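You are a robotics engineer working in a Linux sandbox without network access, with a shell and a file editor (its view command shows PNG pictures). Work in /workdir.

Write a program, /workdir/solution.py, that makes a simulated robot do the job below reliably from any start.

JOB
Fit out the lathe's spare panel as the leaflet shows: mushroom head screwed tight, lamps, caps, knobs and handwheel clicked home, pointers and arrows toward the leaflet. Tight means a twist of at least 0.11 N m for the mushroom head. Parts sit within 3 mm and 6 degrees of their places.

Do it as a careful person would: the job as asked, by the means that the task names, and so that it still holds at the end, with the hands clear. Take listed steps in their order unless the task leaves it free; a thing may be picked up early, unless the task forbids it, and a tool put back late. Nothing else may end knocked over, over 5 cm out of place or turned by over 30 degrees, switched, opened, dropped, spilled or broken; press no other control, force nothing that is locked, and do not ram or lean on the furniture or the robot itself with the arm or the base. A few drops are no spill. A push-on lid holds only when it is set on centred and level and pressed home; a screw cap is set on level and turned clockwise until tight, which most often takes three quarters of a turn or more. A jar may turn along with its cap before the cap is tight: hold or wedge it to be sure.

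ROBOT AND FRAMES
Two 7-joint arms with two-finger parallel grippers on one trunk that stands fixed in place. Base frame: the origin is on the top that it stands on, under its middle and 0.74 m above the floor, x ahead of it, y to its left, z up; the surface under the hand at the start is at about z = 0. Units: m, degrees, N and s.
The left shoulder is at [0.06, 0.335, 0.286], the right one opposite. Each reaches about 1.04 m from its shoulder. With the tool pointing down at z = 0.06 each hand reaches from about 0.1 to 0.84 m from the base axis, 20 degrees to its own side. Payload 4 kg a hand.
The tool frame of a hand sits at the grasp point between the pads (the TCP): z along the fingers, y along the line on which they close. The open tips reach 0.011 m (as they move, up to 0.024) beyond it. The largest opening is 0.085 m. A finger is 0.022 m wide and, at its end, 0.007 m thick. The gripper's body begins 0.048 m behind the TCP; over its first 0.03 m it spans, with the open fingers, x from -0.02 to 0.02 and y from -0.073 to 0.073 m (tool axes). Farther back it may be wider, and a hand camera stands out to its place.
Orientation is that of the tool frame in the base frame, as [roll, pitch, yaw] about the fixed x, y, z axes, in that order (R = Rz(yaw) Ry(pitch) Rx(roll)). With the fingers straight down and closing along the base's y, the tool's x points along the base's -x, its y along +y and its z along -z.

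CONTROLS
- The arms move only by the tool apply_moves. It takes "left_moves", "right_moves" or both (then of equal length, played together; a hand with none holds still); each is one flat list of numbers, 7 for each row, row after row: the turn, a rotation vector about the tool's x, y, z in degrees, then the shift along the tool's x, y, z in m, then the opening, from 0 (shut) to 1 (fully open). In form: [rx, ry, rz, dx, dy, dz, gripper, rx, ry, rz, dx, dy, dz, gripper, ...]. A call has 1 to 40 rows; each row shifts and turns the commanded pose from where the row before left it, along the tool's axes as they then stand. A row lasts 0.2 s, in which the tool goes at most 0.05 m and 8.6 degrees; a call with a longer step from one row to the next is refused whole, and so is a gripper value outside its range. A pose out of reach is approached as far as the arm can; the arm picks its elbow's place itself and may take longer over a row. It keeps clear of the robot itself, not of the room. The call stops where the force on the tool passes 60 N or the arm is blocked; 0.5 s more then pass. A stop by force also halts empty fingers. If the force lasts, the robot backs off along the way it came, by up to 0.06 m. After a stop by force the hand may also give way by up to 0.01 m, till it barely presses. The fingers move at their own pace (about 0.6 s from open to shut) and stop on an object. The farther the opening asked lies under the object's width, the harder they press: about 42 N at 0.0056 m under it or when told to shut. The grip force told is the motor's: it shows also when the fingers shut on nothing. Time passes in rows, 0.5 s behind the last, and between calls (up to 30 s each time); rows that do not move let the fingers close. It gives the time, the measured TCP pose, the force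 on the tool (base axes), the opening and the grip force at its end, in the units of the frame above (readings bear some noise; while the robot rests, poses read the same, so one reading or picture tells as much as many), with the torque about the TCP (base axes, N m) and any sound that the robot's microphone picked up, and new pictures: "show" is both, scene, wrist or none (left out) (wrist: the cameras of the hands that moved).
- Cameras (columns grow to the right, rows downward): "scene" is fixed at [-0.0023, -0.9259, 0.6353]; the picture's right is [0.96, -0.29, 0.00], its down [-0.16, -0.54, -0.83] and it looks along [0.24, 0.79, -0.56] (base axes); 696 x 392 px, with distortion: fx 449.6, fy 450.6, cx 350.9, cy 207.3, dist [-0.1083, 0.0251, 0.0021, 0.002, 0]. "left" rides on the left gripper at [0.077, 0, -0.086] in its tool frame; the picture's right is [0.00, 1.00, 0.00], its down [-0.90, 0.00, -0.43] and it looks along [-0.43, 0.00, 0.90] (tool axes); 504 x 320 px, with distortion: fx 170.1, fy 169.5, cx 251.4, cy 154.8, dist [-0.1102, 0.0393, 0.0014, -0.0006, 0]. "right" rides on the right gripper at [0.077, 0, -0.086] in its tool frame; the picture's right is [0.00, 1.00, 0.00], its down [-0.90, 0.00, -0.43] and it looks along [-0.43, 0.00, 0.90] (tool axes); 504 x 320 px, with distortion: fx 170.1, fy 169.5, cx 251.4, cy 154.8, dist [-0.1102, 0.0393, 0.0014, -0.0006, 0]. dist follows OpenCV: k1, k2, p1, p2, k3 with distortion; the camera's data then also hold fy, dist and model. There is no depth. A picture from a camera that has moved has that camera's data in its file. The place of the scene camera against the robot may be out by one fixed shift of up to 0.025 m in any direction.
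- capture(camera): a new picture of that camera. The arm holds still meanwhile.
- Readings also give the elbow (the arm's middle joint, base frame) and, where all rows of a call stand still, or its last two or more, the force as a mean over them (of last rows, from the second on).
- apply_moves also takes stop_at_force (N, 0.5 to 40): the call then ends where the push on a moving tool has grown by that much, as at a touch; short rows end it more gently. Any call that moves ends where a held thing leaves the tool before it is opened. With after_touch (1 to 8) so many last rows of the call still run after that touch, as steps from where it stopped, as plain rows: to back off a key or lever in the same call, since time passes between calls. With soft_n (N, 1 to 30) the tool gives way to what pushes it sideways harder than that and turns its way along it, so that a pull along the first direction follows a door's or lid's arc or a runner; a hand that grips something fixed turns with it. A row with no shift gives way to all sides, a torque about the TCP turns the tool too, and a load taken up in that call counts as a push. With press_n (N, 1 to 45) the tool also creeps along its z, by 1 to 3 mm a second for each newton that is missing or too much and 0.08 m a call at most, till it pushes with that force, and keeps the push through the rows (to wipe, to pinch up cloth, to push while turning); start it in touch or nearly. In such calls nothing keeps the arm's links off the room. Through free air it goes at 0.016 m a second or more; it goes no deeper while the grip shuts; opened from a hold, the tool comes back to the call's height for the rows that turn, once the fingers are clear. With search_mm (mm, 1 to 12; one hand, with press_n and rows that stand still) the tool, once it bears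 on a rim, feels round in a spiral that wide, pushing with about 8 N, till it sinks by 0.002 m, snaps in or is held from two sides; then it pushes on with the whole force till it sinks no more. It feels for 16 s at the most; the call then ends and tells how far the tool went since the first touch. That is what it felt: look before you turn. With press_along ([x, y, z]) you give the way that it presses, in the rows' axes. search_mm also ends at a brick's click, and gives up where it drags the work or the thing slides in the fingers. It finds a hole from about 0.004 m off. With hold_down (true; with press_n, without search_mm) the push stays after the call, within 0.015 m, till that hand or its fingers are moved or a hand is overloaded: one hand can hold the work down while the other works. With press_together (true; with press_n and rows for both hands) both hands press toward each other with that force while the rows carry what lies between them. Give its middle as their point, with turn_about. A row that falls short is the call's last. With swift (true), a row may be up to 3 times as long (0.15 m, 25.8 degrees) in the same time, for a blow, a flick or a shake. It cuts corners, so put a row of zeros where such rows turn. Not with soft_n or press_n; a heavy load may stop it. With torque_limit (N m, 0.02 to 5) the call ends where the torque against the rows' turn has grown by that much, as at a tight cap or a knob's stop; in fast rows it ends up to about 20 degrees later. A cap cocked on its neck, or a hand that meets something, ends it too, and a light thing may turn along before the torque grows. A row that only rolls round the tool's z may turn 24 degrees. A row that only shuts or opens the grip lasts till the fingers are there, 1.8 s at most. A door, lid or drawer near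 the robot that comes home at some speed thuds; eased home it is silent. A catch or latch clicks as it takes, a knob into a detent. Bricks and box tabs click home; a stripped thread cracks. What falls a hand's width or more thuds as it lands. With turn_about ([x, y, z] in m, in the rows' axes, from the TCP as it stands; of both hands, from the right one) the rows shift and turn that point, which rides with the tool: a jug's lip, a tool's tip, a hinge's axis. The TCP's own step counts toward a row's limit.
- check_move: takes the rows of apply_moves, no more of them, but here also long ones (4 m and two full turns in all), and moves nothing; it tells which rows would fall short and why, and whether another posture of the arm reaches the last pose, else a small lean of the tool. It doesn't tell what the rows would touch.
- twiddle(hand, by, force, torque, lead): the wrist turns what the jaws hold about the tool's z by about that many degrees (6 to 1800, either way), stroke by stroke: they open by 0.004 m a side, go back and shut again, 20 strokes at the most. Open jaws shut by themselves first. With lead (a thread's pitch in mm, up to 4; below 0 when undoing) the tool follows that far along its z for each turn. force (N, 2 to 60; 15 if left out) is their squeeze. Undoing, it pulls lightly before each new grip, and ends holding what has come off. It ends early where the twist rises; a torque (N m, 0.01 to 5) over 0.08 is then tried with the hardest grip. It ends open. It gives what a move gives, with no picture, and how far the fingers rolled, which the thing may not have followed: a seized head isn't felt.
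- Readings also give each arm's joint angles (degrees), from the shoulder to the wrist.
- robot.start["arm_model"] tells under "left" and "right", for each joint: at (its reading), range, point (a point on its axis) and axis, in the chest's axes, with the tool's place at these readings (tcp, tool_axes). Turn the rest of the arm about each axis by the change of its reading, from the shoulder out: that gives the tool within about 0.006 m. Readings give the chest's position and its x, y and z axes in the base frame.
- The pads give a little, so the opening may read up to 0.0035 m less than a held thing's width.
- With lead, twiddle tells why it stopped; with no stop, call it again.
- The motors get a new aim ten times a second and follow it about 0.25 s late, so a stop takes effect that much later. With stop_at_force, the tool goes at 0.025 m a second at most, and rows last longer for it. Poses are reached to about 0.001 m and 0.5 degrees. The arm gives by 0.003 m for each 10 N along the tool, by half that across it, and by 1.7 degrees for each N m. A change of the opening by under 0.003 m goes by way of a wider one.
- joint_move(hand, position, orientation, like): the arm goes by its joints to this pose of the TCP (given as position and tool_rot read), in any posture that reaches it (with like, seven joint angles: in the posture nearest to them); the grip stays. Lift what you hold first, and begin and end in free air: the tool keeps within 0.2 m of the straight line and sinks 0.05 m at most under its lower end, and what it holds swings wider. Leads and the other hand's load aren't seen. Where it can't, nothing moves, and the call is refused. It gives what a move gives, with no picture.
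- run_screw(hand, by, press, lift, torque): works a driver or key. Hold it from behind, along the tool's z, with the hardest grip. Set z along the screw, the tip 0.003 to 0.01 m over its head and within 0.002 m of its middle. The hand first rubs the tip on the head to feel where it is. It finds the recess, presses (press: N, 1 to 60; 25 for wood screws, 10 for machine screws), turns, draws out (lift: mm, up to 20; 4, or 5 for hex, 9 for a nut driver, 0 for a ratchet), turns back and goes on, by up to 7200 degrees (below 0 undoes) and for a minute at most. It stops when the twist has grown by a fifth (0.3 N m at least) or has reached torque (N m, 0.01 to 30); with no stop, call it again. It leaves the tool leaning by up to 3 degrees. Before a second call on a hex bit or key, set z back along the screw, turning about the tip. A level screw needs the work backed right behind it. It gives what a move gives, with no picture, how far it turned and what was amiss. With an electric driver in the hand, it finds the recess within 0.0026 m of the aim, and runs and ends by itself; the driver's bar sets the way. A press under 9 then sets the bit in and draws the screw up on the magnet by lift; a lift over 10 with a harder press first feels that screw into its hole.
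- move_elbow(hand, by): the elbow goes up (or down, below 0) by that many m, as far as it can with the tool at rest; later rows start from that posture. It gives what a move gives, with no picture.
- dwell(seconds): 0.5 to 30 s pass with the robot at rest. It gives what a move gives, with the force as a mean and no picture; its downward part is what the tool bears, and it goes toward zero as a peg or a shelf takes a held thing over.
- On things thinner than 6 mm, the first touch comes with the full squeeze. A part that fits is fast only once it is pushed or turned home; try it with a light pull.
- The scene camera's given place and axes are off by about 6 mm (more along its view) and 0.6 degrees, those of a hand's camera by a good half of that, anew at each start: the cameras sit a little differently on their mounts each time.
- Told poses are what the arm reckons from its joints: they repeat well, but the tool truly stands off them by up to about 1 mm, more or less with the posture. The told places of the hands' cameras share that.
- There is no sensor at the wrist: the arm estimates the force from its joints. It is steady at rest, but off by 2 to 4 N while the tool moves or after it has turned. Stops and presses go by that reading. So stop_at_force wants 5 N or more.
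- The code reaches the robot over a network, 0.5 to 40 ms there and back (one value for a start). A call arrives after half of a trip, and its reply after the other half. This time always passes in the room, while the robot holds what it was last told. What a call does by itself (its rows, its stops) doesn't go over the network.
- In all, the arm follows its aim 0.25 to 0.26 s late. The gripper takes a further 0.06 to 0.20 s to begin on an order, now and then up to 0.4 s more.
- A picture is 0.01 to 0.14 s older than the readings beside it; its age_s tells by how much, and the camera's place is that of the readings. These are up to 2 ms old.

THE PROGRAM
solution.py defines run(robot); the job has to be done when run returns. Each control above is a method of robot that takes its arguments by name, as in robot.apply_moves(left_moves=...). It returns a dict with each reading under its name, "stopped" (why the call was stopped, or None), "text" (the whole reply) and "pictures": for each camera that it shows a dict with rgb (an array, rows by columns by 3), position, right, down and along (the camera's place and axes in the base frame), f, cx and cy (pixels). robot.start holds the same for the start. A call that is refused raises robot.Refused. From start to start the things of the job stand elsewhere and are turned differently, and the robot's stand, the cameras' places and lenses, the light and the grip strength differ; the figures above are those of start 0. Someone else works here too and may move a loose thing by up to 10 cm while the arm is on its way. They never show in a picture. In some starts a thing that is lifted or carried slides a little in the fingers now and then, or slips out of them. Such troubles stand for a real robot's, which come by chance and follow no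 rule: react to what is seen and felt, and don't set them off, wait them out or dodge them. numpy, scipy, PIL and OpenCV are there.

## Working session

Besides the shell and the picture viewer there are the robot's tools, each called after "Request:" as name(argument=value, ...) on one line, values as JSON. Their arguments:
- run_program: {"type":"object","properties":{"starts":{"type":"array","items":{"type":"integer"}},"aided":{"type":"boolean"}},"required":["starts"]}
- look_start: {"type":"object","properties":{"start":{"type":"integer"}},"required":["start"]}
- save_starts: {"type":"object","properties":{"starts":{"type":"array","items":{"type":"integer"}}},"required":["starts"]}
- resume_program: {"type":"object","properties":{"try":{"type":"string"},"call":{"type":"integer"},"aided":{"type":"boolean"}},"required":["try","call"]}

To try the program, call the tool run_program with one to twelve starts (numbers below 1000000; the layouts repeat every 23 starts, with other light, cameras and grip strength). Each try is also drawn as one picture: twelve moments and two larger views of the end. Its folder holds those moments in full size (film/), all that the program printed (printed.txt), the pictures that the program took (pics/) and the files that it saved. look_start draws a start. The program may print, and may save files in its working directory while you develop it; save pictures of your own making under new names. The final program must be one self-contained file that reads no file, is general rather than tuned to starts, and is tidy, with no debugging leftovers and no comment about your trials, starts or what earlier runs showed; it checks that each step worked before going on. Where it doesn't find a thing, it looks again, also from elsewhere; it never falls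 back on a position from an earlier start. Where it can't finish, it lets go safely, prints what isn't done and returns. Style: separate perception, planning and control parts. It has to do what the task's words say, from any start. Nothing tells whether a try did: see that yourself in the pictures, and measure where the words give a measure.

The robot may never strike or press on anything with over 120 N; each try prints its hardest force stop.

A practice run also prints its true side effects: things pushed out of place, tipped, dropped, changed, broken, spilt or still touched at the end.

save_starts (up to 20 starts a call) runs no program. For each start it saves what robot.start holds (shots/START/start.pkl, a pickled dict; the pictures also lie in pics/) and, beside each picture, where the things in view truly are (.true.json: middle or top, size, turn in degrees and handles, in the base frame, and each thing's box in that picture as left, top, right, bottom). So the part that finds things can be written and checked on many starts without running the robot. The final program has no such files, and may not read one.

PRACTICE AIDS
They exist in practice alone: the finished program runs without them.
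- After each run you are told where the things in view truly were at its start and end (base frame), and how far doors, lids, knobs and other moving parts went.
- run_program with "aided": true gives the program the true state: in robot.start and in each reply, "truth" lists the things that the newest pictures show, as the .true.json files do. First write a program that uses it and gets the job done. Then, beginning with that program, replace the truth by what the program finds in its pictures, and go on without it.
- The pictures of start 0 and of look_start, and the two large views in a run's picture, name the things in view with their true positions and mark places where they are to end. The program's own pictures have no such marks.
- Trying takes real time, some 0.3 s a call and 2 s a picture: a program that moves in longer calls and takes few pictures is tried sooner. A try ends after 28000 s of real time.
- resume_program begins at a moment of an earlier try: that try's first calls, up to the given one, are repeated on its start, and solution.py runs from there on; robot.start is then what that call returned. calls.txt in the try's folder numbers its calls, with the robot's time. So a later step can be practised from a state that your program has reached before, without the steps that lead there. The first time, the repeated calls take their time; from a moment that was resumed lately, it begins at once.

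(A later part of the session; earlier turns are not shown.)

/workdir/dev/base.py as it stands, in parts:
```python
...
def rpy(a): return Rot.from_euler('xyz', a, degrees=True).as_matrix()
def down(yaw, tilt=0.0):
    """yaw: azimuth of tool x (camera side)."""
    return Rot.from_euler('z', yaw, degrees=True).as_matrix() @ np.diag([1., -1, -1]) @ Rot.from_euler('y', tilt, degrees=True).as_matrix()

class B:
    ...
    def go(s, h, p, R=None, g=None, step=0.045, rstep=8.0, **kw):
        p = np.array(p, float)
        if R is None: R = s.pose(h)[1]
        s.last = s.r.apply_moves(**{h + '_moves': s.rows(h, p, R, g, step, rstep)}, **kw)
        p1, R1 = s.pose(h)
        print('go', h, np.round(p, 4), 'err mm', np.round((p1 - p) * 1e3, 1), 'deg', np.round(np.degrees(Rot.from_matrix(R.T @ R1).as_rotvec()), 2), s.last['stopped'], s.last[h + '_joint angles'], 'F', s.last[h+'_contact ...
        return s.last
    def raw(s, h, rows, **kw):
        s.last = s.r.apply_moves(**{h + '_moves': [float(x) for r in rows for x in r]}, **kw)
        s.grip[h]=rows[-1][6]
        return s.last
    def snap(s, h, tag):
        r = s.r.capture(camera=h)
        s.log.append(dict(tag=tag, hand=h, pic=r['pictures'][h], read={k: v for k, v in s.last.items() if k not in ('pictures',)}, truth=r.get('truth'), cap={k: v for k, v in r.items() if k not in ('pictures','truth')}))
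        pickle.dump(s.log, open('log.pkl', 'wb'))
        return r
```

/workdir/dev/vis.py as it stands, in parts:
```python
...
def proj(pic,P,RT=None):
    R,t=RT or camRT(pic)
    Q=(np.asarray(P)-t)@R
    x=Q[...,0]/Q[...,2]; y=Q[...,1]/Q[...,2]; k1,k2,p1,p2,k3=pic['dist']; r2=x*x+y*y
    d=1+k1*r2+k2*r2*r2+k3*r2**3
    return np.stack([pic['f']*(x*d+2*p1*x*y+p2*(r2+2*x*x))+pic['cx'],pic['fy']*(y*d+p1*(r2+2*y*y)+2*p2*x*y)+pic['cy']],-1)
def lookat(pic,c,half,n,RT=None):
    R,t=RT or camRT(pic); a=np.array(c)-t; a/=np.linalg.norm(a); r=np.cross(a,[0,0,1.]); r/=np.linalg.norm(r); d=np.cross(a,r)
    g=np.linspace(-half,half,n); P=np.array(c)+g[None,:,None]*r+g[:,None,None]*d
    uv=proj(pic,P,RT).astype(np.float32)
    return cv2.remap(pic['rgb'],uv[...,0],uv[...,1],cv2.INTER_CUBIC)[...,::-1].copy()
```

Request:
run_program(starts=[0], aided=true)

```text
start 0: the program ran to its end; ended at 97 s after 80 calls; force stops 0; side effects: none; picture: runs/006_start0/film.png
truly, at the start (base frame, m): stop collar middle [0.469, 0.061, 0.005], turned -146.0 degrees; scale ring middle [0.368, -0.449, 0.005], turned 178.0 degrees; mushroom head middle [0.302, 0.032, 0.014], turned 161.0 degrees; pilot lamp middle [0.353, 0.169, 0.011], turned -171.0 degrees; button cap middle [0.416, 0.227, 0.015], turned -103.0 degrees; pilot lamp middle [0.204, -0.182, 0.011], turned -9.0 degrees; button cap middle [0.137, 0.123, 0.015], turned 76.0 degrees; mode knob middle [0.387, -0.547, 0.013], turned 79.0 degrees; feed knob middle [0.356, -0.371, 0.013], turned 116.0 degrees; jog key cap middle [0.138, -0.135, 0.008], turned -32.0 degrees; reset key cap middle [0.404, -0.168, 0.008], turned -173.0 degrees; handwheel middle [0.259, -0.462, 0.015], turned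 5.0 degrees; leaflet middle [0.572, -0.225, 0.133], turned -81.0 degrees; notebook middle [0.62, 0.3, 0.007], turned -96.0 degrees
truly, at the end (base frame, m): stop collar middle [0.469, 0.061, 0.005], turned -146.0 degrees; scale ring middle [0.368, -0.449, 0.005], turned 178.0 degrees; mushroom head middle [0.302, 0.032, 0.014], turned 161.0 degrees; pilot lamp middle [0.354, 0.169, 0.011], turned -171.0 degrees; button cap middle [0.416, 0.226, 0.015], turned -103.0 degrees; pilot lamp middle [0.204, -0.182, 0.011], turned -9.0 degrees; button cap middle [0.137, 0.123, 0.015], turned 76.0 degrees; mode knob middle [0.387, -0.547, 0.013], turned 79.0 degrees; feed knob middle [0.356, -0.371, 0.013], turned 116.0 degrees; jog key cap middle [0.138, -0.135, 0.008], turned -32.0 degrees; reset key cap middle [0.404, -0.168, 0.008], turned -173.0 degrees; handwheel middle [0.259, -0.462, 0.015], turned 5.0 degrees; leaflet middle [0.572, -0.225, 0.133], turned -81.0 degrees; notebook middle [0.62, 0.3, 0.007], turned -96.0 degrees
0.2 -0.1  0.2] None [18.2, 5.8, -28.3, 102.7, 3.1, 72.1, 42.9] F [0.2, 0.1, 0.4] t 71.5
go left [0.3  0.02 0.3 ] err mm [-0.2 -0.6 -1.2] deg [ 0.1 -0.4  0.1] None [28.3, 15.2, -31.2, 92.8, 8.4, 74.6, 29.2] F [-0.8, -2.2, 0.2] t 72.4
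go left [0.3 0.1 0.3] err mm [-0.4  0.6  0.2] deg [-0.1  0.4  0.1] None [17.0, 5.7, -28.7, 102.8, 2.5, 72.0, 43.8] F [1.3, -1.5, -0.3] t 73.3
go left [0.416 0.227 0.07 ] err mm [-1.5  0.8 -0.5] deg [-0.   0.  -0.3] None [4.1, 31.3, -16.1, 119.2, 16.0, 31.5, 58.0] F [-1.0, 1.9, -1.7] t 75.2
go left [0.416 0.227 0.036] err mm [0.4 0.  0.4] deg [-0.1 -0.1  0.1] None [6.1, 35.9, -13.6, 120.1, 18.4, 26.1, 56.2] F [-1.6, -1.1, 0.4] t 77.1
open 78.0 [0.4164, 0.2269, 0.0363] [179.9, 0.1, -90.1] 0.0456 0.0 None
go left [0.416 0.227 0.2  ] err mm [ 0.2 -0.5  0.8] deg [ 0.  -0.1  0.1] None [-0.3, 17.1, -20.8, 108.8, 7.4, 55.3, 66.3] F [-0.5, -4.7, 2.5] t 80.5
go left [0.353 0.169 0.2  ] err mm [-0.1  0.2 -0.3] deg [ 0.1 -0.2  0.1] None [8.6, 13.0, -24.1, 115.0, 6.8, 53.3, 53.9] F [-0.3, -0.2, 0.7] t 81.5
go left [0.353 0.169 0.07 ] err mm [-0.2 -0.7  0. ] deg [-0.3  0.2 -0.2] None [15.1, 28.8, -17.7, 125.3, 17.3, 28.3, 43.7] F [-0.5, -1.1, -0.6] t 82.6
go left [0.353 0.169 0.034] err mm [ 0.3  0.4 -0.1] deg [-0.1  0.2 -0.3] None [18.2, 33.9, -13.6, 127.0, 20.6, 21.1, 40.9] F [-0.9, -3.9, 1.6] t 83.9
shut 85.0 [0.3533, 0.1693, 0.0337] [179.9, -0.2, -90.2] 0.012 41.9 None
go left [0.353 0.169 0.1  ] err mm [-0.5 -0.3  0.2] deg [ 0.3 -0.2 -0.2] None [13.4, 24.5, -20.1, 123.8, 15.3, 33.8, 45.1] F [1.0, -0.8, 0.7] t 86.3
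go left [0.3 0.1 0.3] err mm [-0.4  0.2  0. ] deg [0.1 0.3 0.2] None [17.1, 5.7, -28.8, 102.8, 2.7, 71.9, 43.6] F [-1.6, -0.8, -0.2] t 87.9
go left [0.3  0.02 0.3 ] err mm [ 0.3 -0.4 -0.2] deg [-0.2 -0.3  0.1] None [27.6, 15.4, -31.8, 92.5, 8.3, 74.8, 29.4] F [0.8, -1.8, 2.9] t 88.8
go left [0.3 0.1 0.3] err mm [0.4 0.6 0. ] deg [ 0.1  0.3 -0.5] None [16.6, 5.8, -29.3, 102.7, 2.9, 72.0, 42.9] F [-1.0, -0.8, 1.4] t 89.7
go left [0.353 0.169 0.07 ] err mm [-0.6  0.3 -0.2] deg [ 0.  -0.4  0.2] None [15.2, 28.8, -18.1, 125.4, 19.1, 28.5, 42.0] F [0.1, -1.0, 0.9] t 91.6
go left [0.353 0.169 0.034] err mm [ 0.8 -0.3  0.4] deg [-0.2  0.1  0.1] None [17.5, 34.1, -14.6, 126.6, 21.9, 21.7, 39.8] F [-1.0, -1.4, 1.3] t 93.7
open 94.6 [0.3538, 0.1687, 0.0344] [179.8, -0.1, -90.1] 0.03 0.1 None
go left [0.353 0.169 0.2  ] err mm [-0.2  0.4  0.2] deg [-0.   0.1 -0. ] None [5.7, 13.2, -27.2, 114.9, 7.4, 53.4, 53.4] F [0.2, -3.8, -0.6] t 96.9
```

```bash
cd /workdir; d=$(ls -d runs/* | tail -1); grep -v "^left_\|^right_" $d/printed.txt | cut -c1-150 | head -48; python3 -c "
from dev.vis import *
import sys
L=pickle.load(open('$d/log.pkl','rb'))
ims=[]
for i,l in enumerate(L[:4]):
    R=rpy(l['read']['left_tool_rot']); p=np.array(l['read']['left_position']); ax=R[:,0] if i==0 else R[:,1]
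    a=(np.arange(400)-200)*.0005; z=(np.arange(560)-480)*.0005
    P=p+a[None,:,None]*ax+z[:,None,None]*R[:,2]+[.00047,.00089,-.0017]
    uv=proj(l['pic'],P).astype(np.float32); im=cv2.remap(l['pic']['rgb'],uv[...,0],uv[...,1],cv2.INTER_CUBIC)[...,::-1]
    im=np.ascontiguousarray((255*(im/255.)**.55).astype(np.uint8))
    for x in range(0,400,40):
        for y in range(0,560,40): cv2.circle(im,(x,y),3 if (x,y)==(200,480) else 1,(0,0,255),-1)
    ims.append(im); print(l['read']['left_opening'])
top=np.hstack(ims)
bot=np.hstack([cv2.resize(l['pic']['rgb'][::1,::1,::-1],(400,254)) for l in L[4:8]])
b2=[]
for l in L[8:]:
    p=np.array(l['read']['left_position'])-[0,0,.02]; b2.append(lookat(l['pic'],p,.025,160))
    if l['tag'][2] in '24': print(l['tag'],l['read']['left_position'],[(t['centre'],t['tilt'],t['yaw']) for t in l['truth'] if t['centre'][2]>.04 and t['name']!='leaflet'])
cv2.imwrite('v/a.png',np.vstack([top,bot,np.hstack(b2)]))
"
```

```text
go left [0.3  0.13 0.35] err mm [-0.4  0.3 -0.2] deg [ 0.  -0.2  0. ] None [2.2, 1.3, -38.0, 97.6, 1.0, 81.3, 139.6] F [-1.4, -0.2, 3.8] t 1.5
start 1.5 [0.2996, 0.1303, 0.3498] [-180.0, 0.2, 180.0] 0.0852 0.1 None
dwell 2.5 [0.3001, 0.1303, 0.3497] [180.0, 0.0, -180.0] 0.0852 0.1 None
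dwell 3.5 [0.3001, 0.1303, 0.3497] [180.0, 0.0, -180.0] 0.0852 0.0 None
zero 4.2 [0.3001, 0.1303, 0.3497] [180.0, 0.0, -180.0] 0.0852 0.0 None
zero 4.9 [0.3001, 0.1304, 0.3497] [180.0, 0.0, -180.0] 0.0852 0.1 None
+.3 5.6 [0.3001, 0.1303, 0.3497] [180.0, 0.0, -180.0] 0.0852 0.0 None
+.3 6.3 [0.2991, 0.1307, 0.3497] [180.0, 0.0, -180.0] 0.0852 0.1 None
+.3 7.0 [0.2992, 0.1306, 0.3497] [180.0, 0.0, -180.0] 0.0852 0.1 None
+.3 7.7 [0.2992, 0.1307, 0.3497] [180.0, 0.0, -180.0] 0.0852 0.0 None
-.3 8.4 [0.2992, 0.1306, 0.3497] [180.0, 0.0, -180.0] 0.0852 0.0 None
-.3 9.1 [0.2992, 0.1306, 0.3497] [180.0, 0.0, -180.0] 0.0852 0.0 None
-.3 9.8 [0.3002, 0.1303, 0.3496] [180.0, 0.0, -180.0] 0.0852 0.0 None
-.3 10.5 [0.3002, 0.1302, 0.3496] [180.0, 0.0, -180.0] 0.0852 0.1 None
z20 11.2 [0.2998, 0.1294, 0.3291] [180.0, 0.0, -180.0] 0.0852 0.0 None
zero 11.9 [0.2999, 0.1299, 0.3298] [180.0, 0.0, -180.0] 0.0852 0.1 None
z20 13.2 [0.3001, 0.1299, 0.3094] [180.0, 0.0, -180.0] 0.0852 0.1 None
z20 15.1 [0.2996, 0.1304, 0.2899] [180.0, 0.0, -180.0] 0.0852 0.1 None
z-60 16.2 [0.2998, 0.1302, 0.3498] [-179.9, 0.1, -179.9] 0.0852 0.0 None
go right [ 0.3  -0.2   0.38] err mm [-0.1 -0.7 -0.6] deg [ 0.3 -0.1  0.1] None [-27.9, 48.6, -128.2, 97.5, 39.8, 111.8, 175.1] F [-1.0, 2.0, -2.6] t 1
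go right [ 0.3  -0.03  0.38] err mm [-1.   0.5  0.4] deg [-0.38  0.1  -0.09] None [-30.0, 81.9, -139.7, 127.7, 72.1, 60.5, 157.1] F [-2.2, 1.7, -2.7] 
go left [0.3  0.13 0.35] err mm [-0.1  0.1 -0.3] deg [-0.  0. -0.] None [2.6, 1.5, -37.6, 97.5, 0.9, 81.3, 139.6] F [-1.7, -0.3, 1.5] t 22.3
go left [0.3  0.13 0.35] err mm [0.  0.  0.2] deg [ 0.1  0.1 -0.2] None [5.5, 1.2, -34.5, 97.6, 0.7, 81.3, 49.7] F [-1.4, -2.3, 1.3] t 26.7
go left [0.3  0.13 0.35] err mm [ 0.1 -0.2  0. ] deg [ 0. -0. -0.] None [5.5, 1.4, -34.6, 97.5, 0.7, 81.4, 49.8] F [-0.5, -2.0, 1.8] t 29.5
go left [0.3  0.13 0.35] err mm [ 0.1 -0.2  0. ] deg [ 0. -0. -0.] None [5.5, 1.4, -34.6, 97.5, 0.7, 81.4, 49.8] F [-0.4, -2.0, 2.4] t 32.1
go left [0.3  0.33 0.35] err mm [-1.1  0.9 -0.1] deg [0.1 0.2 0.2] None [-10.3, -9.9, -7.5, 107.3, -1.5, 82.5, 93.2] F [-1.0, -2.7, 0.7] t 35.3
go right [ 0.3  -0.1   0.35] err mm [-2.  20.4  8.4] deg [10.69 -5.44  7.9 ] None [4.0, 95.3, -171.7, 105.7, 61.4, 117.3, 175.4] F [-2.4, 2.0, -1.9] t
go right [ 0.25 -0.1   0.25] err mm [ 43.2  18.5 101. ] deg [  6.56 -46.56  11.43] None [3.4, 93.8, -168.8, 106.1, 60.4, 117.4, 175.2] F [-2.5, 2.5, -
time: 53.7
chest position: [-0.0, -0.0001, 0.2859]
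chest axes: [[1.0, 0.0, 0.0], [0.0, 1.0, 0.0], [0.0, 0.0, 1.0]] 12.800000000000004
go right [ 0.12 -0.06  0.25] err mm [-0.4 -0.1 -0.2] deg [ 0.  -0.3  0.4] None [67.5, -0.1, -9.5, 118.0, -0.2, 61.9, -147.3] F [2.6, -3.9, 1.2] t 56.1
go right [ 0.3  -0.03  0.2 ] err mm [ 0.8 -0.2  0.4] deg [-0.2  0.2 -0.1] None [57.1, 17.4, 7.8, 107.0, -2.8, 56.0, -137.9] F [1.4, -3.0, 1.7] t 59.1
go right [ 0.3  -0.03  0.2 ] err mm [-0.5 -0.4  1.4] deg [ 0.36 -0.31 -0.43] None [-27.6, 52.4, -38.5, 145.1, -98.3, 46.3, 14.2] F [1.9, -2.8, 1.8] t 
go left [0.416 0.227 0.2  ] err mm [ 0.5 -0.2 -0.2] deg [-0.3 -0.1 -0.3] None [0.5, 17.3, -19.7, 108.7, 7.0, 55.5, 66.4] F [-0.4, 0.0, 2.0] t 64.3
go left [0.416 0.227 0.07 ] err mm [0.2 1.  0.4] deg [-0.1  0.1  0.1] None [4.7, 31.2, -15.1, 118.9, 14.7, 31.7, 59.9] F [-0.3, -2.6, 0.9] t 65.4
go left [0.416 0.227 0.036] err mm [ 0.1  0.7 -0.6] deg [0.  0.  0.2] None [6.7, 35.8, -12.5, 120.3, 17.0, 25.5, 57.9] F [-0.9, -1.0, 0.7] t 66.7
shut 68.3 [0.416, 0.2274, 0.0355] [-180.0, 0.0, -90.2] 0.03 41.1 None
go left [0.416 0.227 0.1  ] err mm [0.4 0.1 0. ] deg [ 0.2  0.1 -0.4] None [3.1, 27.4, -17.1, 117.4, 13.1, 36.7, 60.7] F [-0.1, 0.5, 0.3] t 69.6
go left [0.3 0.1 0.3] err mm [-1.1 -0.4 -0.4] deg [ 0.2 -0.1  0.2] None [18.2, 5.8, -28.3, 102.7, 3.1, 72.1, 42.9] F [0.2, 0.1, 0.4] t 71.5
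go left [0.3  0.02 0.3 ] err mm [-0.2 -0.6 -1.2] deg [ 0.1 -0.4  0.1] None [28.3, 15.2, -31.2, 92.8, 8.4, 74.6, 29.2] F [-0.8, -2.2, 0.2] t 72.4
go left [0.3 0.1 0.3] err mm [-0.4  0.6  0.2] deg [-0.1  0.4  0.1] None [17.0, 5.7, -28.7, 102.8, 2.5, 72.0, 43.8] F [1.3, -1.5, -0.3] t 73.3
go left [0.416 0.227 0.07 ] err mm [-1.5  0.8 -0.5] deg [-0.   0.  -0.3] None [4.1, 31.3, -16.1, 119.2, 16.0, 31.5, 58.0] F [-1.0, 1.9, -1.7] t 75.2
go left [0.416 0.227 0.036] err mm [0.4 0.  0.4] deg [-0.1 -0.1  0.1] None [6.1, 35.9, -13.6, 120.1, 18.4, 26.1, 56.2] F [-1.6, -1.1, 0.4] t 77.1
open 78.0 [0.4164, 0.2269, 0.0363] [179.9, 0.1, -90.1] 0.0456 0.0 None
go left [0.416 0.227 0.2  ] err mm [ 0.2 -0.5  0.8] deg [ 0.  -0.1  0.1] None [-0.3, 17.1, -20.8, 108.8, 7.4, 55.3, 66.3] F [-0.5, -4.7, 2.5] t 80.5
go left [0.353 0.169 0.2  ] err mm [-0.1  0.2 -0.3] deg [ 0.1 -0.2  0.1] None [8.6, 13.0, -24.1, 115.0, 6.8, 53.3, 53.9] F [-0.3, -0.2, 0.7] t 81.5
go left [0.353 0.169 0.07 ] err mm [-0.2 -0.7  0. ] deg [-0.3  0.2 -0.2] None [15.1, 28.8, -17.7, 125.3, 17.3, 28.3, 43.7] F [-0.5, -1.1, -0.6] t 82.6
0.0852
0.0852
0.0345
0.0087
bc2 [0.4164, 0.2271, 0.1] [([0.416, 0.226, 0.079], 0, -102.0)]
bc4 [0.2998, 0.0194, 0.2988] [([0.3, 0.018, 0.278], 0, -103.0)]
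pl2 [0.3525, 0.1687, 0.1002] [([0.353, 0.169, 0.078], 1, -170.0)]
pl4 [0.3003, 0.0196, 0.2998] [([0.3, 0.02, 0.277], 1, -171.0)]
```

View /workdir/v/a.png

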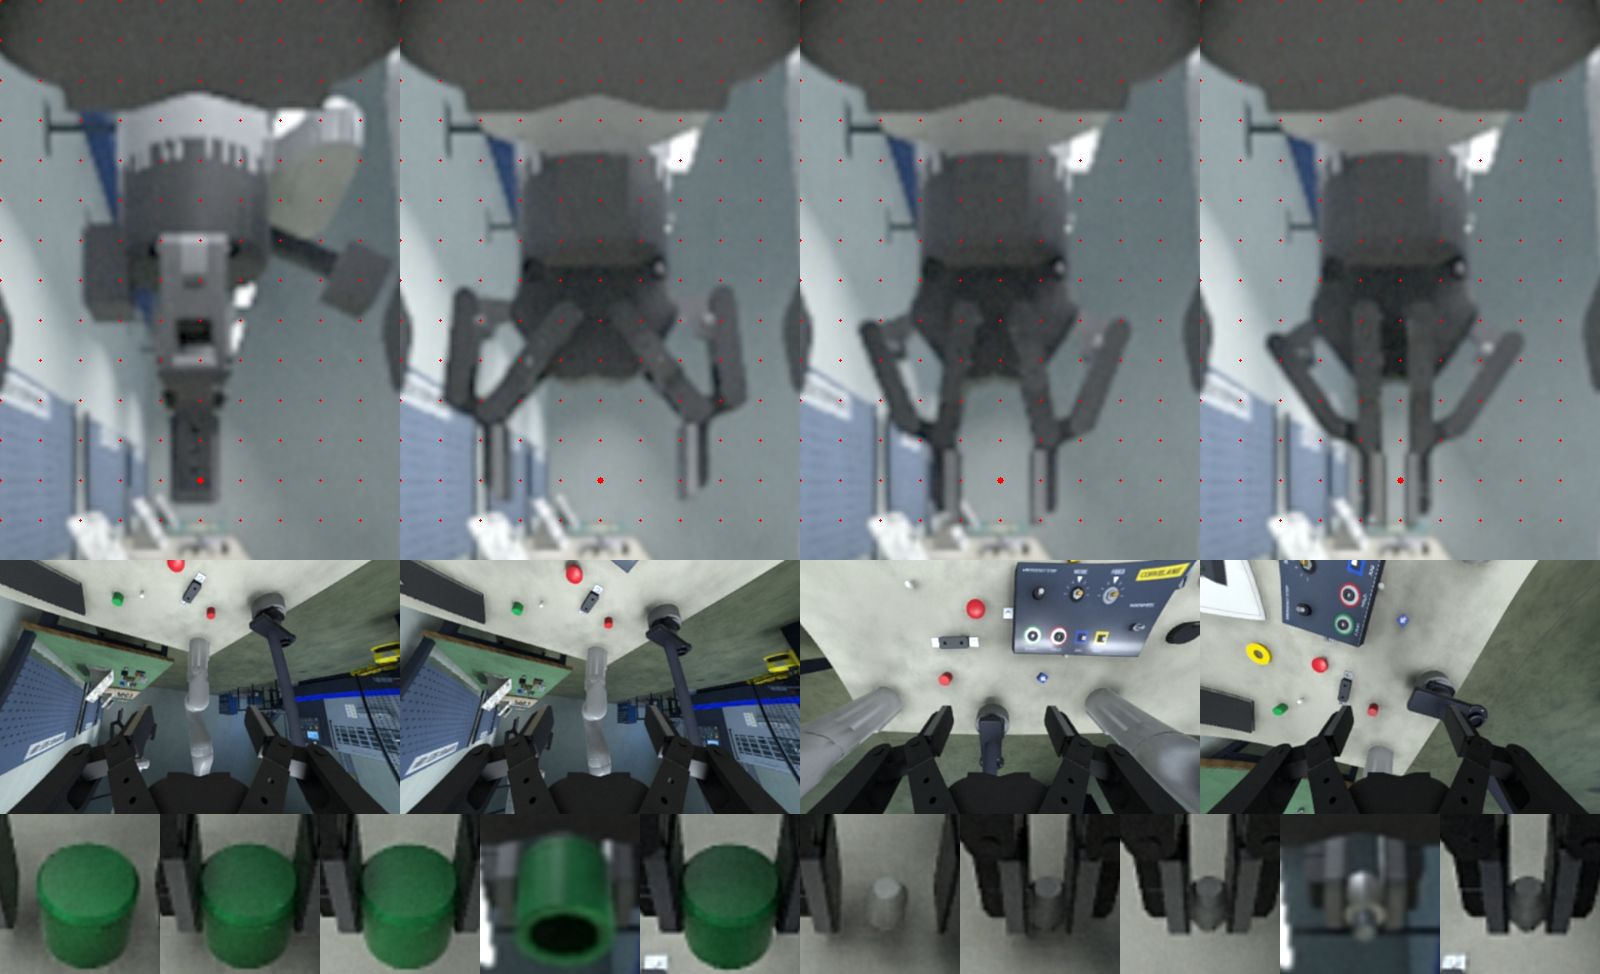

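```bash
cd /workdir; mkdir -p src; cat > src/p0_head.py <<'E'
"""Fits out the lathe's spare control panel in the order of the leaflet.

The file has five parts: geometry and models, perception, planning, control and the job itself.
Poses are 4 x 4 matrices in metres; the drawings of the things are given in millimetres.
"""
import itertools
from dataclasses import dataclass, field
from functools import cached_property, lru_cache

import cv2
import numpy as np
from scipy.ndimage import maximum_filter
from scipy.spatial import ConvexHull
from scipy.spatial.transform import Rotation

MM = 1e-3
HANDS = ("left", "right")
UP = np.array([0.0, 0.0, 1.0])


# ======================================================================================
# Geometry
# ======================================================================================

def frame(position=(0, 0, 0), rotation=None):
    pose = np.eye(4)
    pose[:3, 3] = position
    if rotation is not None:
        pose[:3, :3] = rotation
    return pose


def shift(x=0.0, y=0.0, z=0.0):
    return frame((x, y, z))


def spin(vector):
    """The rotation matrix of a rotation vector in radians."""
    return cv2.Rodrigues(np.asarray(vector, float))[0]


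def turn(axis, degrees):
    return frame(rotation=spin(np.eye(3)["xyz".index(axis)] * np.radians(degrees)))


def rotation_vector(rotation):
    return Rotation.from_matrix(rotation).as_rotvec()


def angle_between(a, b):
    """The angle in degrees between the orientations of two poses."""
    cosine = (np.sum(a[:3, :3] * b[:3, :3]) - 1) / 2
    return np.degrees(np.arccos(np.clip(cosine, -1, 1)))


def distance(a, b):
    return np.linalg.norm(a[:3, 3] - b[:3, 3])


def inverse(pose):
    return frame(-pose[:3, 3] @ pose[:3, :3], pose[:3, :3].T)


def carry(pose, points):
    return np.asarray(points) @ pose[:3, :3].T + pose[:3, 3]


def raised(pose, height):
    return shift(z=height) @ pose


def heading(pose):
    return np.degrees(np.arctan2(pose[1, 0], pose[0, 0]))


def lean(pose):
    """How far a pose's z axis is from straight up, in degrees."""
    return np.degrees(np.arccos(np.clip(pose[2, 2], -1, 1)))


def wrap(degrees):
    return (degrees + 180.0) % 360.0 - 180.0


def unit(vectors):
    vectors = np.asarray(vectors, float)
    return vectors / np.maximum(np.linalg.norm(vectors, axis=-1, keepdims=True), 1e-12)


def ramp(values, zero, one):
    """Rises, or falls, from 0 at `zero` to 1 at `one`."""
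    return np.clip((values - zero) / (one - zero), 0.0, 1.0)


def circle(radius, x=0.0, y=0.0, sides=32):
    angles = np.arange(sides) * 2 * np.pi / sides
    return np.c_[x + radius * np.cos(angles), y + radius * np.sin(angles)]


def rectangle(width, depth, x=0.0, y=0.0):
    return np.array([[-1, -1], [1, -1], [1, 1], [-1, 1]]) * [width / 2, depth / 2] + [x, y]


def at_height(outline, z):
    return np.c_[outline, np.full(len(outline), float(z))]


def prism(outline, bottom, top):
    return np.vstack([at_height(outline, bottom), at_height(outline, top)])


def turned(*profile, x=0.0, y=0.0):
    """The corner points of a convex turned body with a profile of (radius, height) pairs."""
    return np.vstack([at_height(circle(radius, x, y), z) for radius, z in profile])


def along(start, end, spacing):
    """Evenly spread points on a segment, and the length that each stands for."""
    length = np.linalg.norm(end - start)
    count = max(1, int(np.ceil(length / spacing)))
    return start + np.outer((np.arange(count) + 0.5) / count, end - start), length / count


@dataclass
class Mark:
    """An anticlockwise outline on a level face; `tint` is the colour inside less that outside."""
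    outline: np.ndarray
    z: float
    tint: tuple = (0, 0, 0)
    facing: int = 1
    weight: float = 1.0


class Shape:
    """Convex solids and flat marks, broken up into the edge points that a camera can find."""

    def __init__(self, solids, marks=(), tint=(0, 0, 0), spacing=2.0, outlined=None):
        self.solids = [np.asarray(solid, float) * MM for solid in solids]
        self.corners = np.vstack(self.solids)
        self.tint = unit(tint)
        hulls = [ConvexHull(solid) for solid in self.solids]
        self.planes = [np.unique(hull.equations.round(6), axis=0) for hull in hulls]
        rows = []
        for owner, hull in enumerate(hulls[:outlined]):
            for start, end, face, other in self._creases(hull):
                points, length = along(start, end, spacing * MM)
                rows += [(p, unit(end - start), face, other, length, owner, np.zeros(3)) for p in points]
        for mark in marks:
            outline = at_height(mark.outline, mark.z) * MM
            for start, end in zip(outline, np.roll(outline, -1, axis=0)):
                points, length = along(start, end, spacing * MM)
                tangent = unit(end - start)
                rows += [(p, tangent, UP * mark.facing, np.cross(tangent, UP), length * mark.weight, -1,
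                          unit(mark.tint)) for p in points]
        (self.points, self.tangents, self.face, self.other,
         self.lengths, self.owner, self.tints) = map(np.array, zip(*rows))

    @staticmethod
    def _creases(hull):
        normals = hull.equations[:, :3]
        for index, neighbours in enumerate(hull.neighbors):
            for corner, other in enumerate(neighbours):
                if other > index and normals[index] @ normals[other] < 0.99999:
                    start, end = hull.points[np.delete(hull.simplices[index], corner)]
                    yield start, end, normals[index], normals[other]

    def hides(self, points, eye, owner=None, margin=-0.1 * MM):
        """Which points the solids, grown by `margin`, hide from the eye; all in the shape's frame."""
        hidden = np.zeros(len(points), bool)
        for index, planes in enumerate(self.planes):
            blocked = ray_hits(planes, points, eye, margin)
            hidden |= blocked if owner is None else blocked & (owner != index)
        return hidden

    def edges(self, eye):
        """The edges in sight of the eye: points, tangents, outward directions, lengths and tints."""
        sight = unit(eye - self.points)
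        first, second = np.sum(self.face * sight, 1), np.sum(self.other * sight, 1)
        is_mark = self.owner < 0
        rim = ~is_mark & (first * second < 0)
        crease = ~is_mark & (np.minimum(first, second) > 0.2) & (np.sum(self.face * self.other, 1) < 0.6)
        keep = np.flatnonzero(rim | crease | (is_mark & (first > 0.25)))
        keep = keep[~self.hides(self.points[keep], eye, self.owner[keep])]
        outward = np.where(is_mark[:, None], self.other,
                           np.abs(second)[:, None] * self.face + np.abs(first)[:, None] * self.other)
        tints = np.where(rim[:, None], self.tint, self.tints)
        lengths = self.lengths * np.where(crease, 0.4, 1.0)
        return self.points[keep], self.tangents[keep], unit(outward[keep]), lengths[keep], tints[keep]


def ray_hits(planes, points, eye, margin):
    """Which of the segments from the points to the eye pass through a convex solid."""
    near = points @ planes[:, :3].T + planes[:, 3] - margin
    far = planes[:, :3] @ eye + planes[:, 3] - margin
    with np.errstate(divide="ignore", invalid="ignore"):
        crossing = near / (near - far)
    enters = np.where(near > 0, np.where(far < 0, crossing, 2.0), 0.0).max(1)
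    leaves = np.where((near <= 0) & (far > 0), crossing, 1.0).min(1)
    return enters < leaves

E
cat > dev/e4.py <<'E'
def run(robot):
    b = B(robot)
    def show(r,h,tag): print(tag, r['time'], r[h+'_position'], r[h+'_tool_rot'], r[h+'_opening'], r[h+'_grip_force'], r['stopped'])
    def tip(w): return 0.011+np.sqrt(0.05715**2-(0.0376-(0.085-w)/2)**2)-0.043
    def job(h,o,s,items):
        b.go(o,[0.26,-.3*s,0.3],down(-90*s))
        b.go(h,[0.3,.35*s,0.3],down(-90*s+s*-1))
        b.go(o,[0.26,-0.06*s,0.20],down(-90*s,0))
        b.go(o,[0.26,-0.06*s,0.20],down(-90*s,-75))
        for name,p,zt,w,yaw in items:
            z=zt+tip(w); g=min(1,(w+.014)/.085)
            b.go(h,[*p,.2],down(yaw),g); b.go(h,[*p,.09],down(yaw)); b.last=robot.dwell(seconds=.5); b.snap(h,name+'0'); b.go(h,[*p,z],down(yaw),step=.01,stop_at_force=8); b.last=robot.dwell(seconds=.5); b.snap(h,name+'1')
            show(b.raw(h,[[0,0,0,0,0,0,0]]),h,'shut'+name)
            b.go(h,[*p,.13],down(yaw),step=.02); b.snap(h,name+'2')
            b.go(h,[.28,.2*s,.30],down(-90*s)); b.go(h,[.26,.0,.285],down(-90*s,0)); b.last=robot.dwell(seconds=.5); b.snap(o,name+'3')
            b.go(h,[.26,.0,.30],down(-90*s,40)); b.last=robot.dwell(seconds=.5); b.snap(o,name+'4')
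            b.go(h,[.28,.2*s,.30],down(-90*s));b.go(h,[*p,.13],down(yaw)); b.go(h,[*p,z],down(yaw),step=.01,stop_at_force=8)
            show(b.raw(h,[[0,0,0,0,0,0,g]]),h,'open')
            b.go(h,[*p,.2],down(yaw),step=.02)
        b.go(o,[0.26,-0.06*s,0.25],down(-90*s,0))
    b.last=robot.joint_move(hand='right',position=[0.3,-0.3,0.36],orientation=[180,0,-90],like=[10,10,0,110,0,60,-100])
    job('left','right',1,[('sc',(.469,.061),.002,.056,-90),('mh',(.302,.032),.012,.04,-90),('pl',(.353,.169),.011,.012,-90),('jk',(.138,-.135),.003,.022,-32),('rk',(.404,-.168),.003,.022,7)])
    b.go('left',[.3,.35,.36]); b.go('right',[.3,-.35,.36],down(0)); b.go('right',[.3,-.35,.36],down(90)); b.go('left',[.3,.35,.36],down(60))
    job('right','left',-1,[('sr',(.368,-.449),.0015,.058,90),('hw',(.259,-.462),.004,.048,90),('mk',(.387,-.547),.014,.011,-11)])
E
cat dev/base.py dev/e4.py > solution.py
```

```text
(no output)
```

Request:
run_program(starts=[0], aided=true)

```text
start 0: the program ran to its end; ended at 286 s after 191 calls; force stops 0; side effects: none; picture: runs/007_start0/film.png
truly, at the start (base frame, m): stop collar middle [0.469, 0.061, 0.005], turned -146.0 degrees; scale ring middle [0.368, -0.449, 0.005], turned 178.0 degrees; mushroom head middle [0.302, 0.032, 0.014], turned 161.0 degrees; pilot lamp middle [0.353, 0.169, 0.011], turned -171.0 degrees; button cap middle [0.416, 0.227, 0.015], turned -103.0 degrees; pilot lamp middle [0.204, -0.182, 0.011], turned -9.0 degrees; button cap middle [0.137, 0.123, 0.015], turned 76.0 degrees; mode knob middle [0.387, -0.547, 0.013], turned 79.0 degrees; feed knob middle [0.356, -0.371, 0.013], turned 116.0 degrees; jog key cap middle [0.138, -0.135, 0.008], turned -32.0 degrees; reset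 key cap middle [0.404, -0.168, 0.008], turned -173.0 degrees; handwheel middle [0.259, -0.462, 0.015], turned 5.0 degrees; leaflet middle [0.572, -0.225, 0.133], turned -81.0 degrees; notebook middle [0.62, 0.3, 0.007], turned -96.0 degrees
truly, at the end (base frame, m): stop collar middle [0.468, 0.061, 0.005], turned -146.0 degrees; scale ring middle [0.369, -0.449, 0.005], turned 178.0 degrees; mushroom head middle [0.302, 0.032, 0.014], turned 161.0 degrees; pilot lamp middle [0.352, 0.169, 0.011], turned -171.0 degrees; button cap middle [0.416, 0.227, 0.015], turned -103.0 degrees; pilot lamp middle [0.204, -0.182, 0.011], turned -9.0 degrees; button cap middle [0.137, 0.123, 0.015], turned 76.0 degrees; mode knob middle [0.387, -0.549, 0.013], turned 79.0 degrees; feed knob middle [0.356, -0.371, 0.013], turned 116.0 degrees; jog key cap middle [0.138, -0.135, 0.008], turned -32.0 degrees; reset key cap middle [0.405, -0.169, 0.008], turned -173.0 degrees; handwheel middle [0.259, -0.461, 0.015], turned 6.0 degrees; leaflet middle [0.572, -0.225, 0.133], turned -81.0 degrees
mm [ 1.1 -0.3  0.5] deg [-0.1 -0.  -0. ] None [-57.7, 10.7, -27.0, 136.7, 8.5, 34.0, 113.9] F [-0.3, 1.2, 0.1] t 239.4
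go right [ 0.259  -0.462   0.0259] err mm [-0.1  0.6  0.1] deg [-0.1 -0.  -0. ] None [-37.5, 30.6, -4.8, 144.8, 27.4, 5.2, 96.0] F [1.1, -0.1, -2.3] t 244.1
open 245.2 [0.2589, -0.4614, 0.026] [179.9, 0.0, 90.0] 0.0624 0.0 None
go right [ 0.259 -0.462  0.2  ] err mm [ 0.4 -0.4 -0.3] deg [-0.1  0.1  0. ] None [-64.6, 0.0, -30.1, 128.8, -0.1, 51.1, 124.5] F [-0.2, -0.2, -2.5] t 247.7
go right [ 0.387 -0.547  0.2  ] err mm [ 0.2 -0.5 -0.6] deg [-0.1 -0.4 -0.1] None [-46.0, 19.6, -16.4, 105.0, 6.8, 56.6, 15.9] F [2.1, -1.7, -0.4] t 251.0
go right [ 0.387 -0.547  0.09 ] err mm [ 0.2  0.5 -1. ] deg [ 0.2 -0.  -0.3] None [-44.5, 30.6, -14.7, 113.9, 12.0, 37.0, 11.4] F [1.3, -1.1, -1.1] t 252.2
go right [ 0.387  -0.547   0.0391] err mm [-0.3 -0.2  0.4] deg [0.2 0.1 0.3] None [-42.3, 36.6, -11.6, 116.1, 14.1, 28.6, 9.2] F [0.8, -0.4, 0.7] t 255.8
shutmk 257.7 [0.3868, -0.5471, 0.0394] [179.7, 0.0, -11.3] 0.012 42.1 None
go right [ 0.387 -0.547  0.13 ] err mm [-0.2  0.1 -0.2] deg [ 0.1  0.2 -0.2] None [-45.4, 25.8, -15.6, 111.5, 9.6, 43.7, 13.5] F [0.3, 1.2, 0.0] t 259.2
go right [ 0.28 -0.2   0.3 ] err mm [1.1 0.2 1.6] deg [ 0.2  0.3 -0.1] None [-28.3, -8.1, -49.5, 112.0, -6.8, 73.5, 71.1] F [0.3, 0.1, -0.8] t 262.4
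go right [0.26  0.    0.285] err mm [ 0.8 -2.2 -0.4] deg [-0.1 -0.1  0.3] None [16.2, 20.8, -57.7, 95.8, 18.3, 73.7, 12.2] F [-0.5, 1.4, 0.6] t 264.9
go right [0.26 0.   0.3 ] err mm [-0.4  0.8 -0.2] deg [-0.04 -0.2  -0.08] None [-56.2, 15.2, -101.7, 124.4, -25.2, 33.0, 66.0] F [-0.6, 0.5, 0.4] t 268.9
go right [ 0.28 -0.2   0.3 ] err mm [ 0.3  0.  -0.9] deg [-0.   0.4 -0. ] None [-83.3, 10.0, -119.8, 112.5, 8.7, 72.5, 50.5] F [-0.5, 1.4, -0.1] t 271.4
go right [ 0.387 -0.547  0.13 ] err mm [-0.1 -0.2  0.9] deg [ 0.  -0.2  0. ] None [-61.5, 30.7, -39.3, 110.6, 25.9, 47.9, -2.6] F [0.8, 0.9, -0.4] t 275.6
go right [ 0.387  -0.547   0.0391] err mm [ 0.  -1.2  0.4] deg [-0.   0.3  0. ] None [-54.9, 40.2, -30.0, 115.8, 36.1, 33.1, -11.2] F [-0.3, -1.4, 1.1] t 280.5
open 281.4 [0.3871, -0.5482, 0.0395] [180.0, -0.3, -11.0] 0.0249 0.0 None
go right [ 0.387 -0.547  0.2  ] err mm [-0.4  0.   0.4] deg [-0.2  0.1  0. ] None [-65.4, 24.2, -43.6, 104.8, 19.5, 58.6, 3.0] F [0.5, -1.9, -0.7] t 283.7
go left [0.26 0.06 0.25] err mm [-0.2 -0.1  0.1] deg [-0.4 -0.1 -0. ] None [-75.3, -16.3, -112.2, 108.3, -16.4, 65.8, -121.0] F [-3.0, 0.4, 0.6] t 286.4
```

```bash
cd /workdir; d=$(ls -d runs/* | tail -1); grep  "^shut" $d/printed.txt | cut -c1-150 ; python3 -c "
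from dev.vis import *
L=pickle.load(open('$d/log.pkl','rb'))
ims={}
off={'right':np.array([.00047,.00089,-.0017]),'left':np.zeros(3)}
for i,l in enumerate(L):
    k=l['tag'][2]; n=l['tag'][:2]
    h=l['hand'] if k in '012' else {'left':'right','right':'left'}[l['hand']]
    R=rpy(l['read'][h+'_tool_rot']); p=np.array(l['read'][h+'_position'])+off[l['hand']]
    if k=='1': zg=l['read'][h+'_position'][2]
    if k=='3':
        a=(np.arange(320)-160)*.0002; z=(np.arange(200)-175)*.0002+zg
        P=p+a[None,:,None]*R[:,1]+z[:,None,None]*R[:,2]
        uv=proj(l['pic'],P).astype(np.float32); im=cv2.remap(l['pic']['rgb'],uv[...,0],uv[...,1],cv2.INTER_CUBIC)[...,::-1]
        im=np.ascontiguousarray((255*(im/255.)**.5).astype(np.uint8))
        for x in range(10,320,50):
            for y in range(25,200,50): cv2.circle(im,(x,y),1,(255,0,255),-1)
        print(n,'eye z',l['pic']['position'][2]-(p[2]-zg), np.linalg.norm(l['pic']['position']-p))
    elif k in '24': im=lookat(l['pic'],p+R[:,2]*(zg-.01),.032 if n in 'sc sr hw' else .022,200); im=(255*(im/255.)**.6).astype(np.uint8)
    else: continue
    ims.setdefault(n,[]).append(im)
r=[np.hstack(v) for v in ims.values()]
cv2.imwrite('v/a.png',np.hstack([np.vstack(r[:4]),np.vstack(r[4:])]))
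"
```

```text
shutsc 32.8 [0.469, 0.061, 0.0217] [180.0, -0.3, -90.0] 0.0549 41.5 None
shutmh 64.0 [0.3039, 0.0257, 0.0987] [-178.8, -5.7, -90.1] 0.0 31.6 None
shutpl 89.1 [0.353, 0.1689, 0.0364] [-179.9, 0.1, -90.3] 0.012 41.5 None
shutjk 117.4 [0.1429, -0.1403, 0.0985] [-178.1, -0.2, -32.9] 0.0 33.3 None
shutrk 139.5 [0.1753, -0.1418, 0.1996] [-179.7, -2.3, -26.5] 0.0 33.9 None
shutsr 191.1 [0.3683, -0.4493, 0.0205] [179.9, 0.1, 89.9] 0.0579 41.3 None
shuthw 224.3 [0.2588, -0.4622, 0.0254] [-179.7, 0.0, 89.9] 0.0477 40.9 None
shutmk 257.7 [0.3868, -0.5471, 0.0394] [179.7, 0.0, -11.3] 0.012 42.1 None
sc eye z -0.06610000000000002 0.19636305915319208
mh eye z 0.003799999999999998 0.2017999083250535
pl eye z -0.061200000000000004 0.20366563529471537
jk eye z -0.0026000000000000467 0.20422492746968968
rk eye z 0.09689999999999999 0.20512316543969383
sr eye z -0.06449999999999995 0.19541161685017602
hw eye z -0.05990000000000001 0.19522177132686816
mk eye z -0.04349999999999998 0.1954518354991838
```

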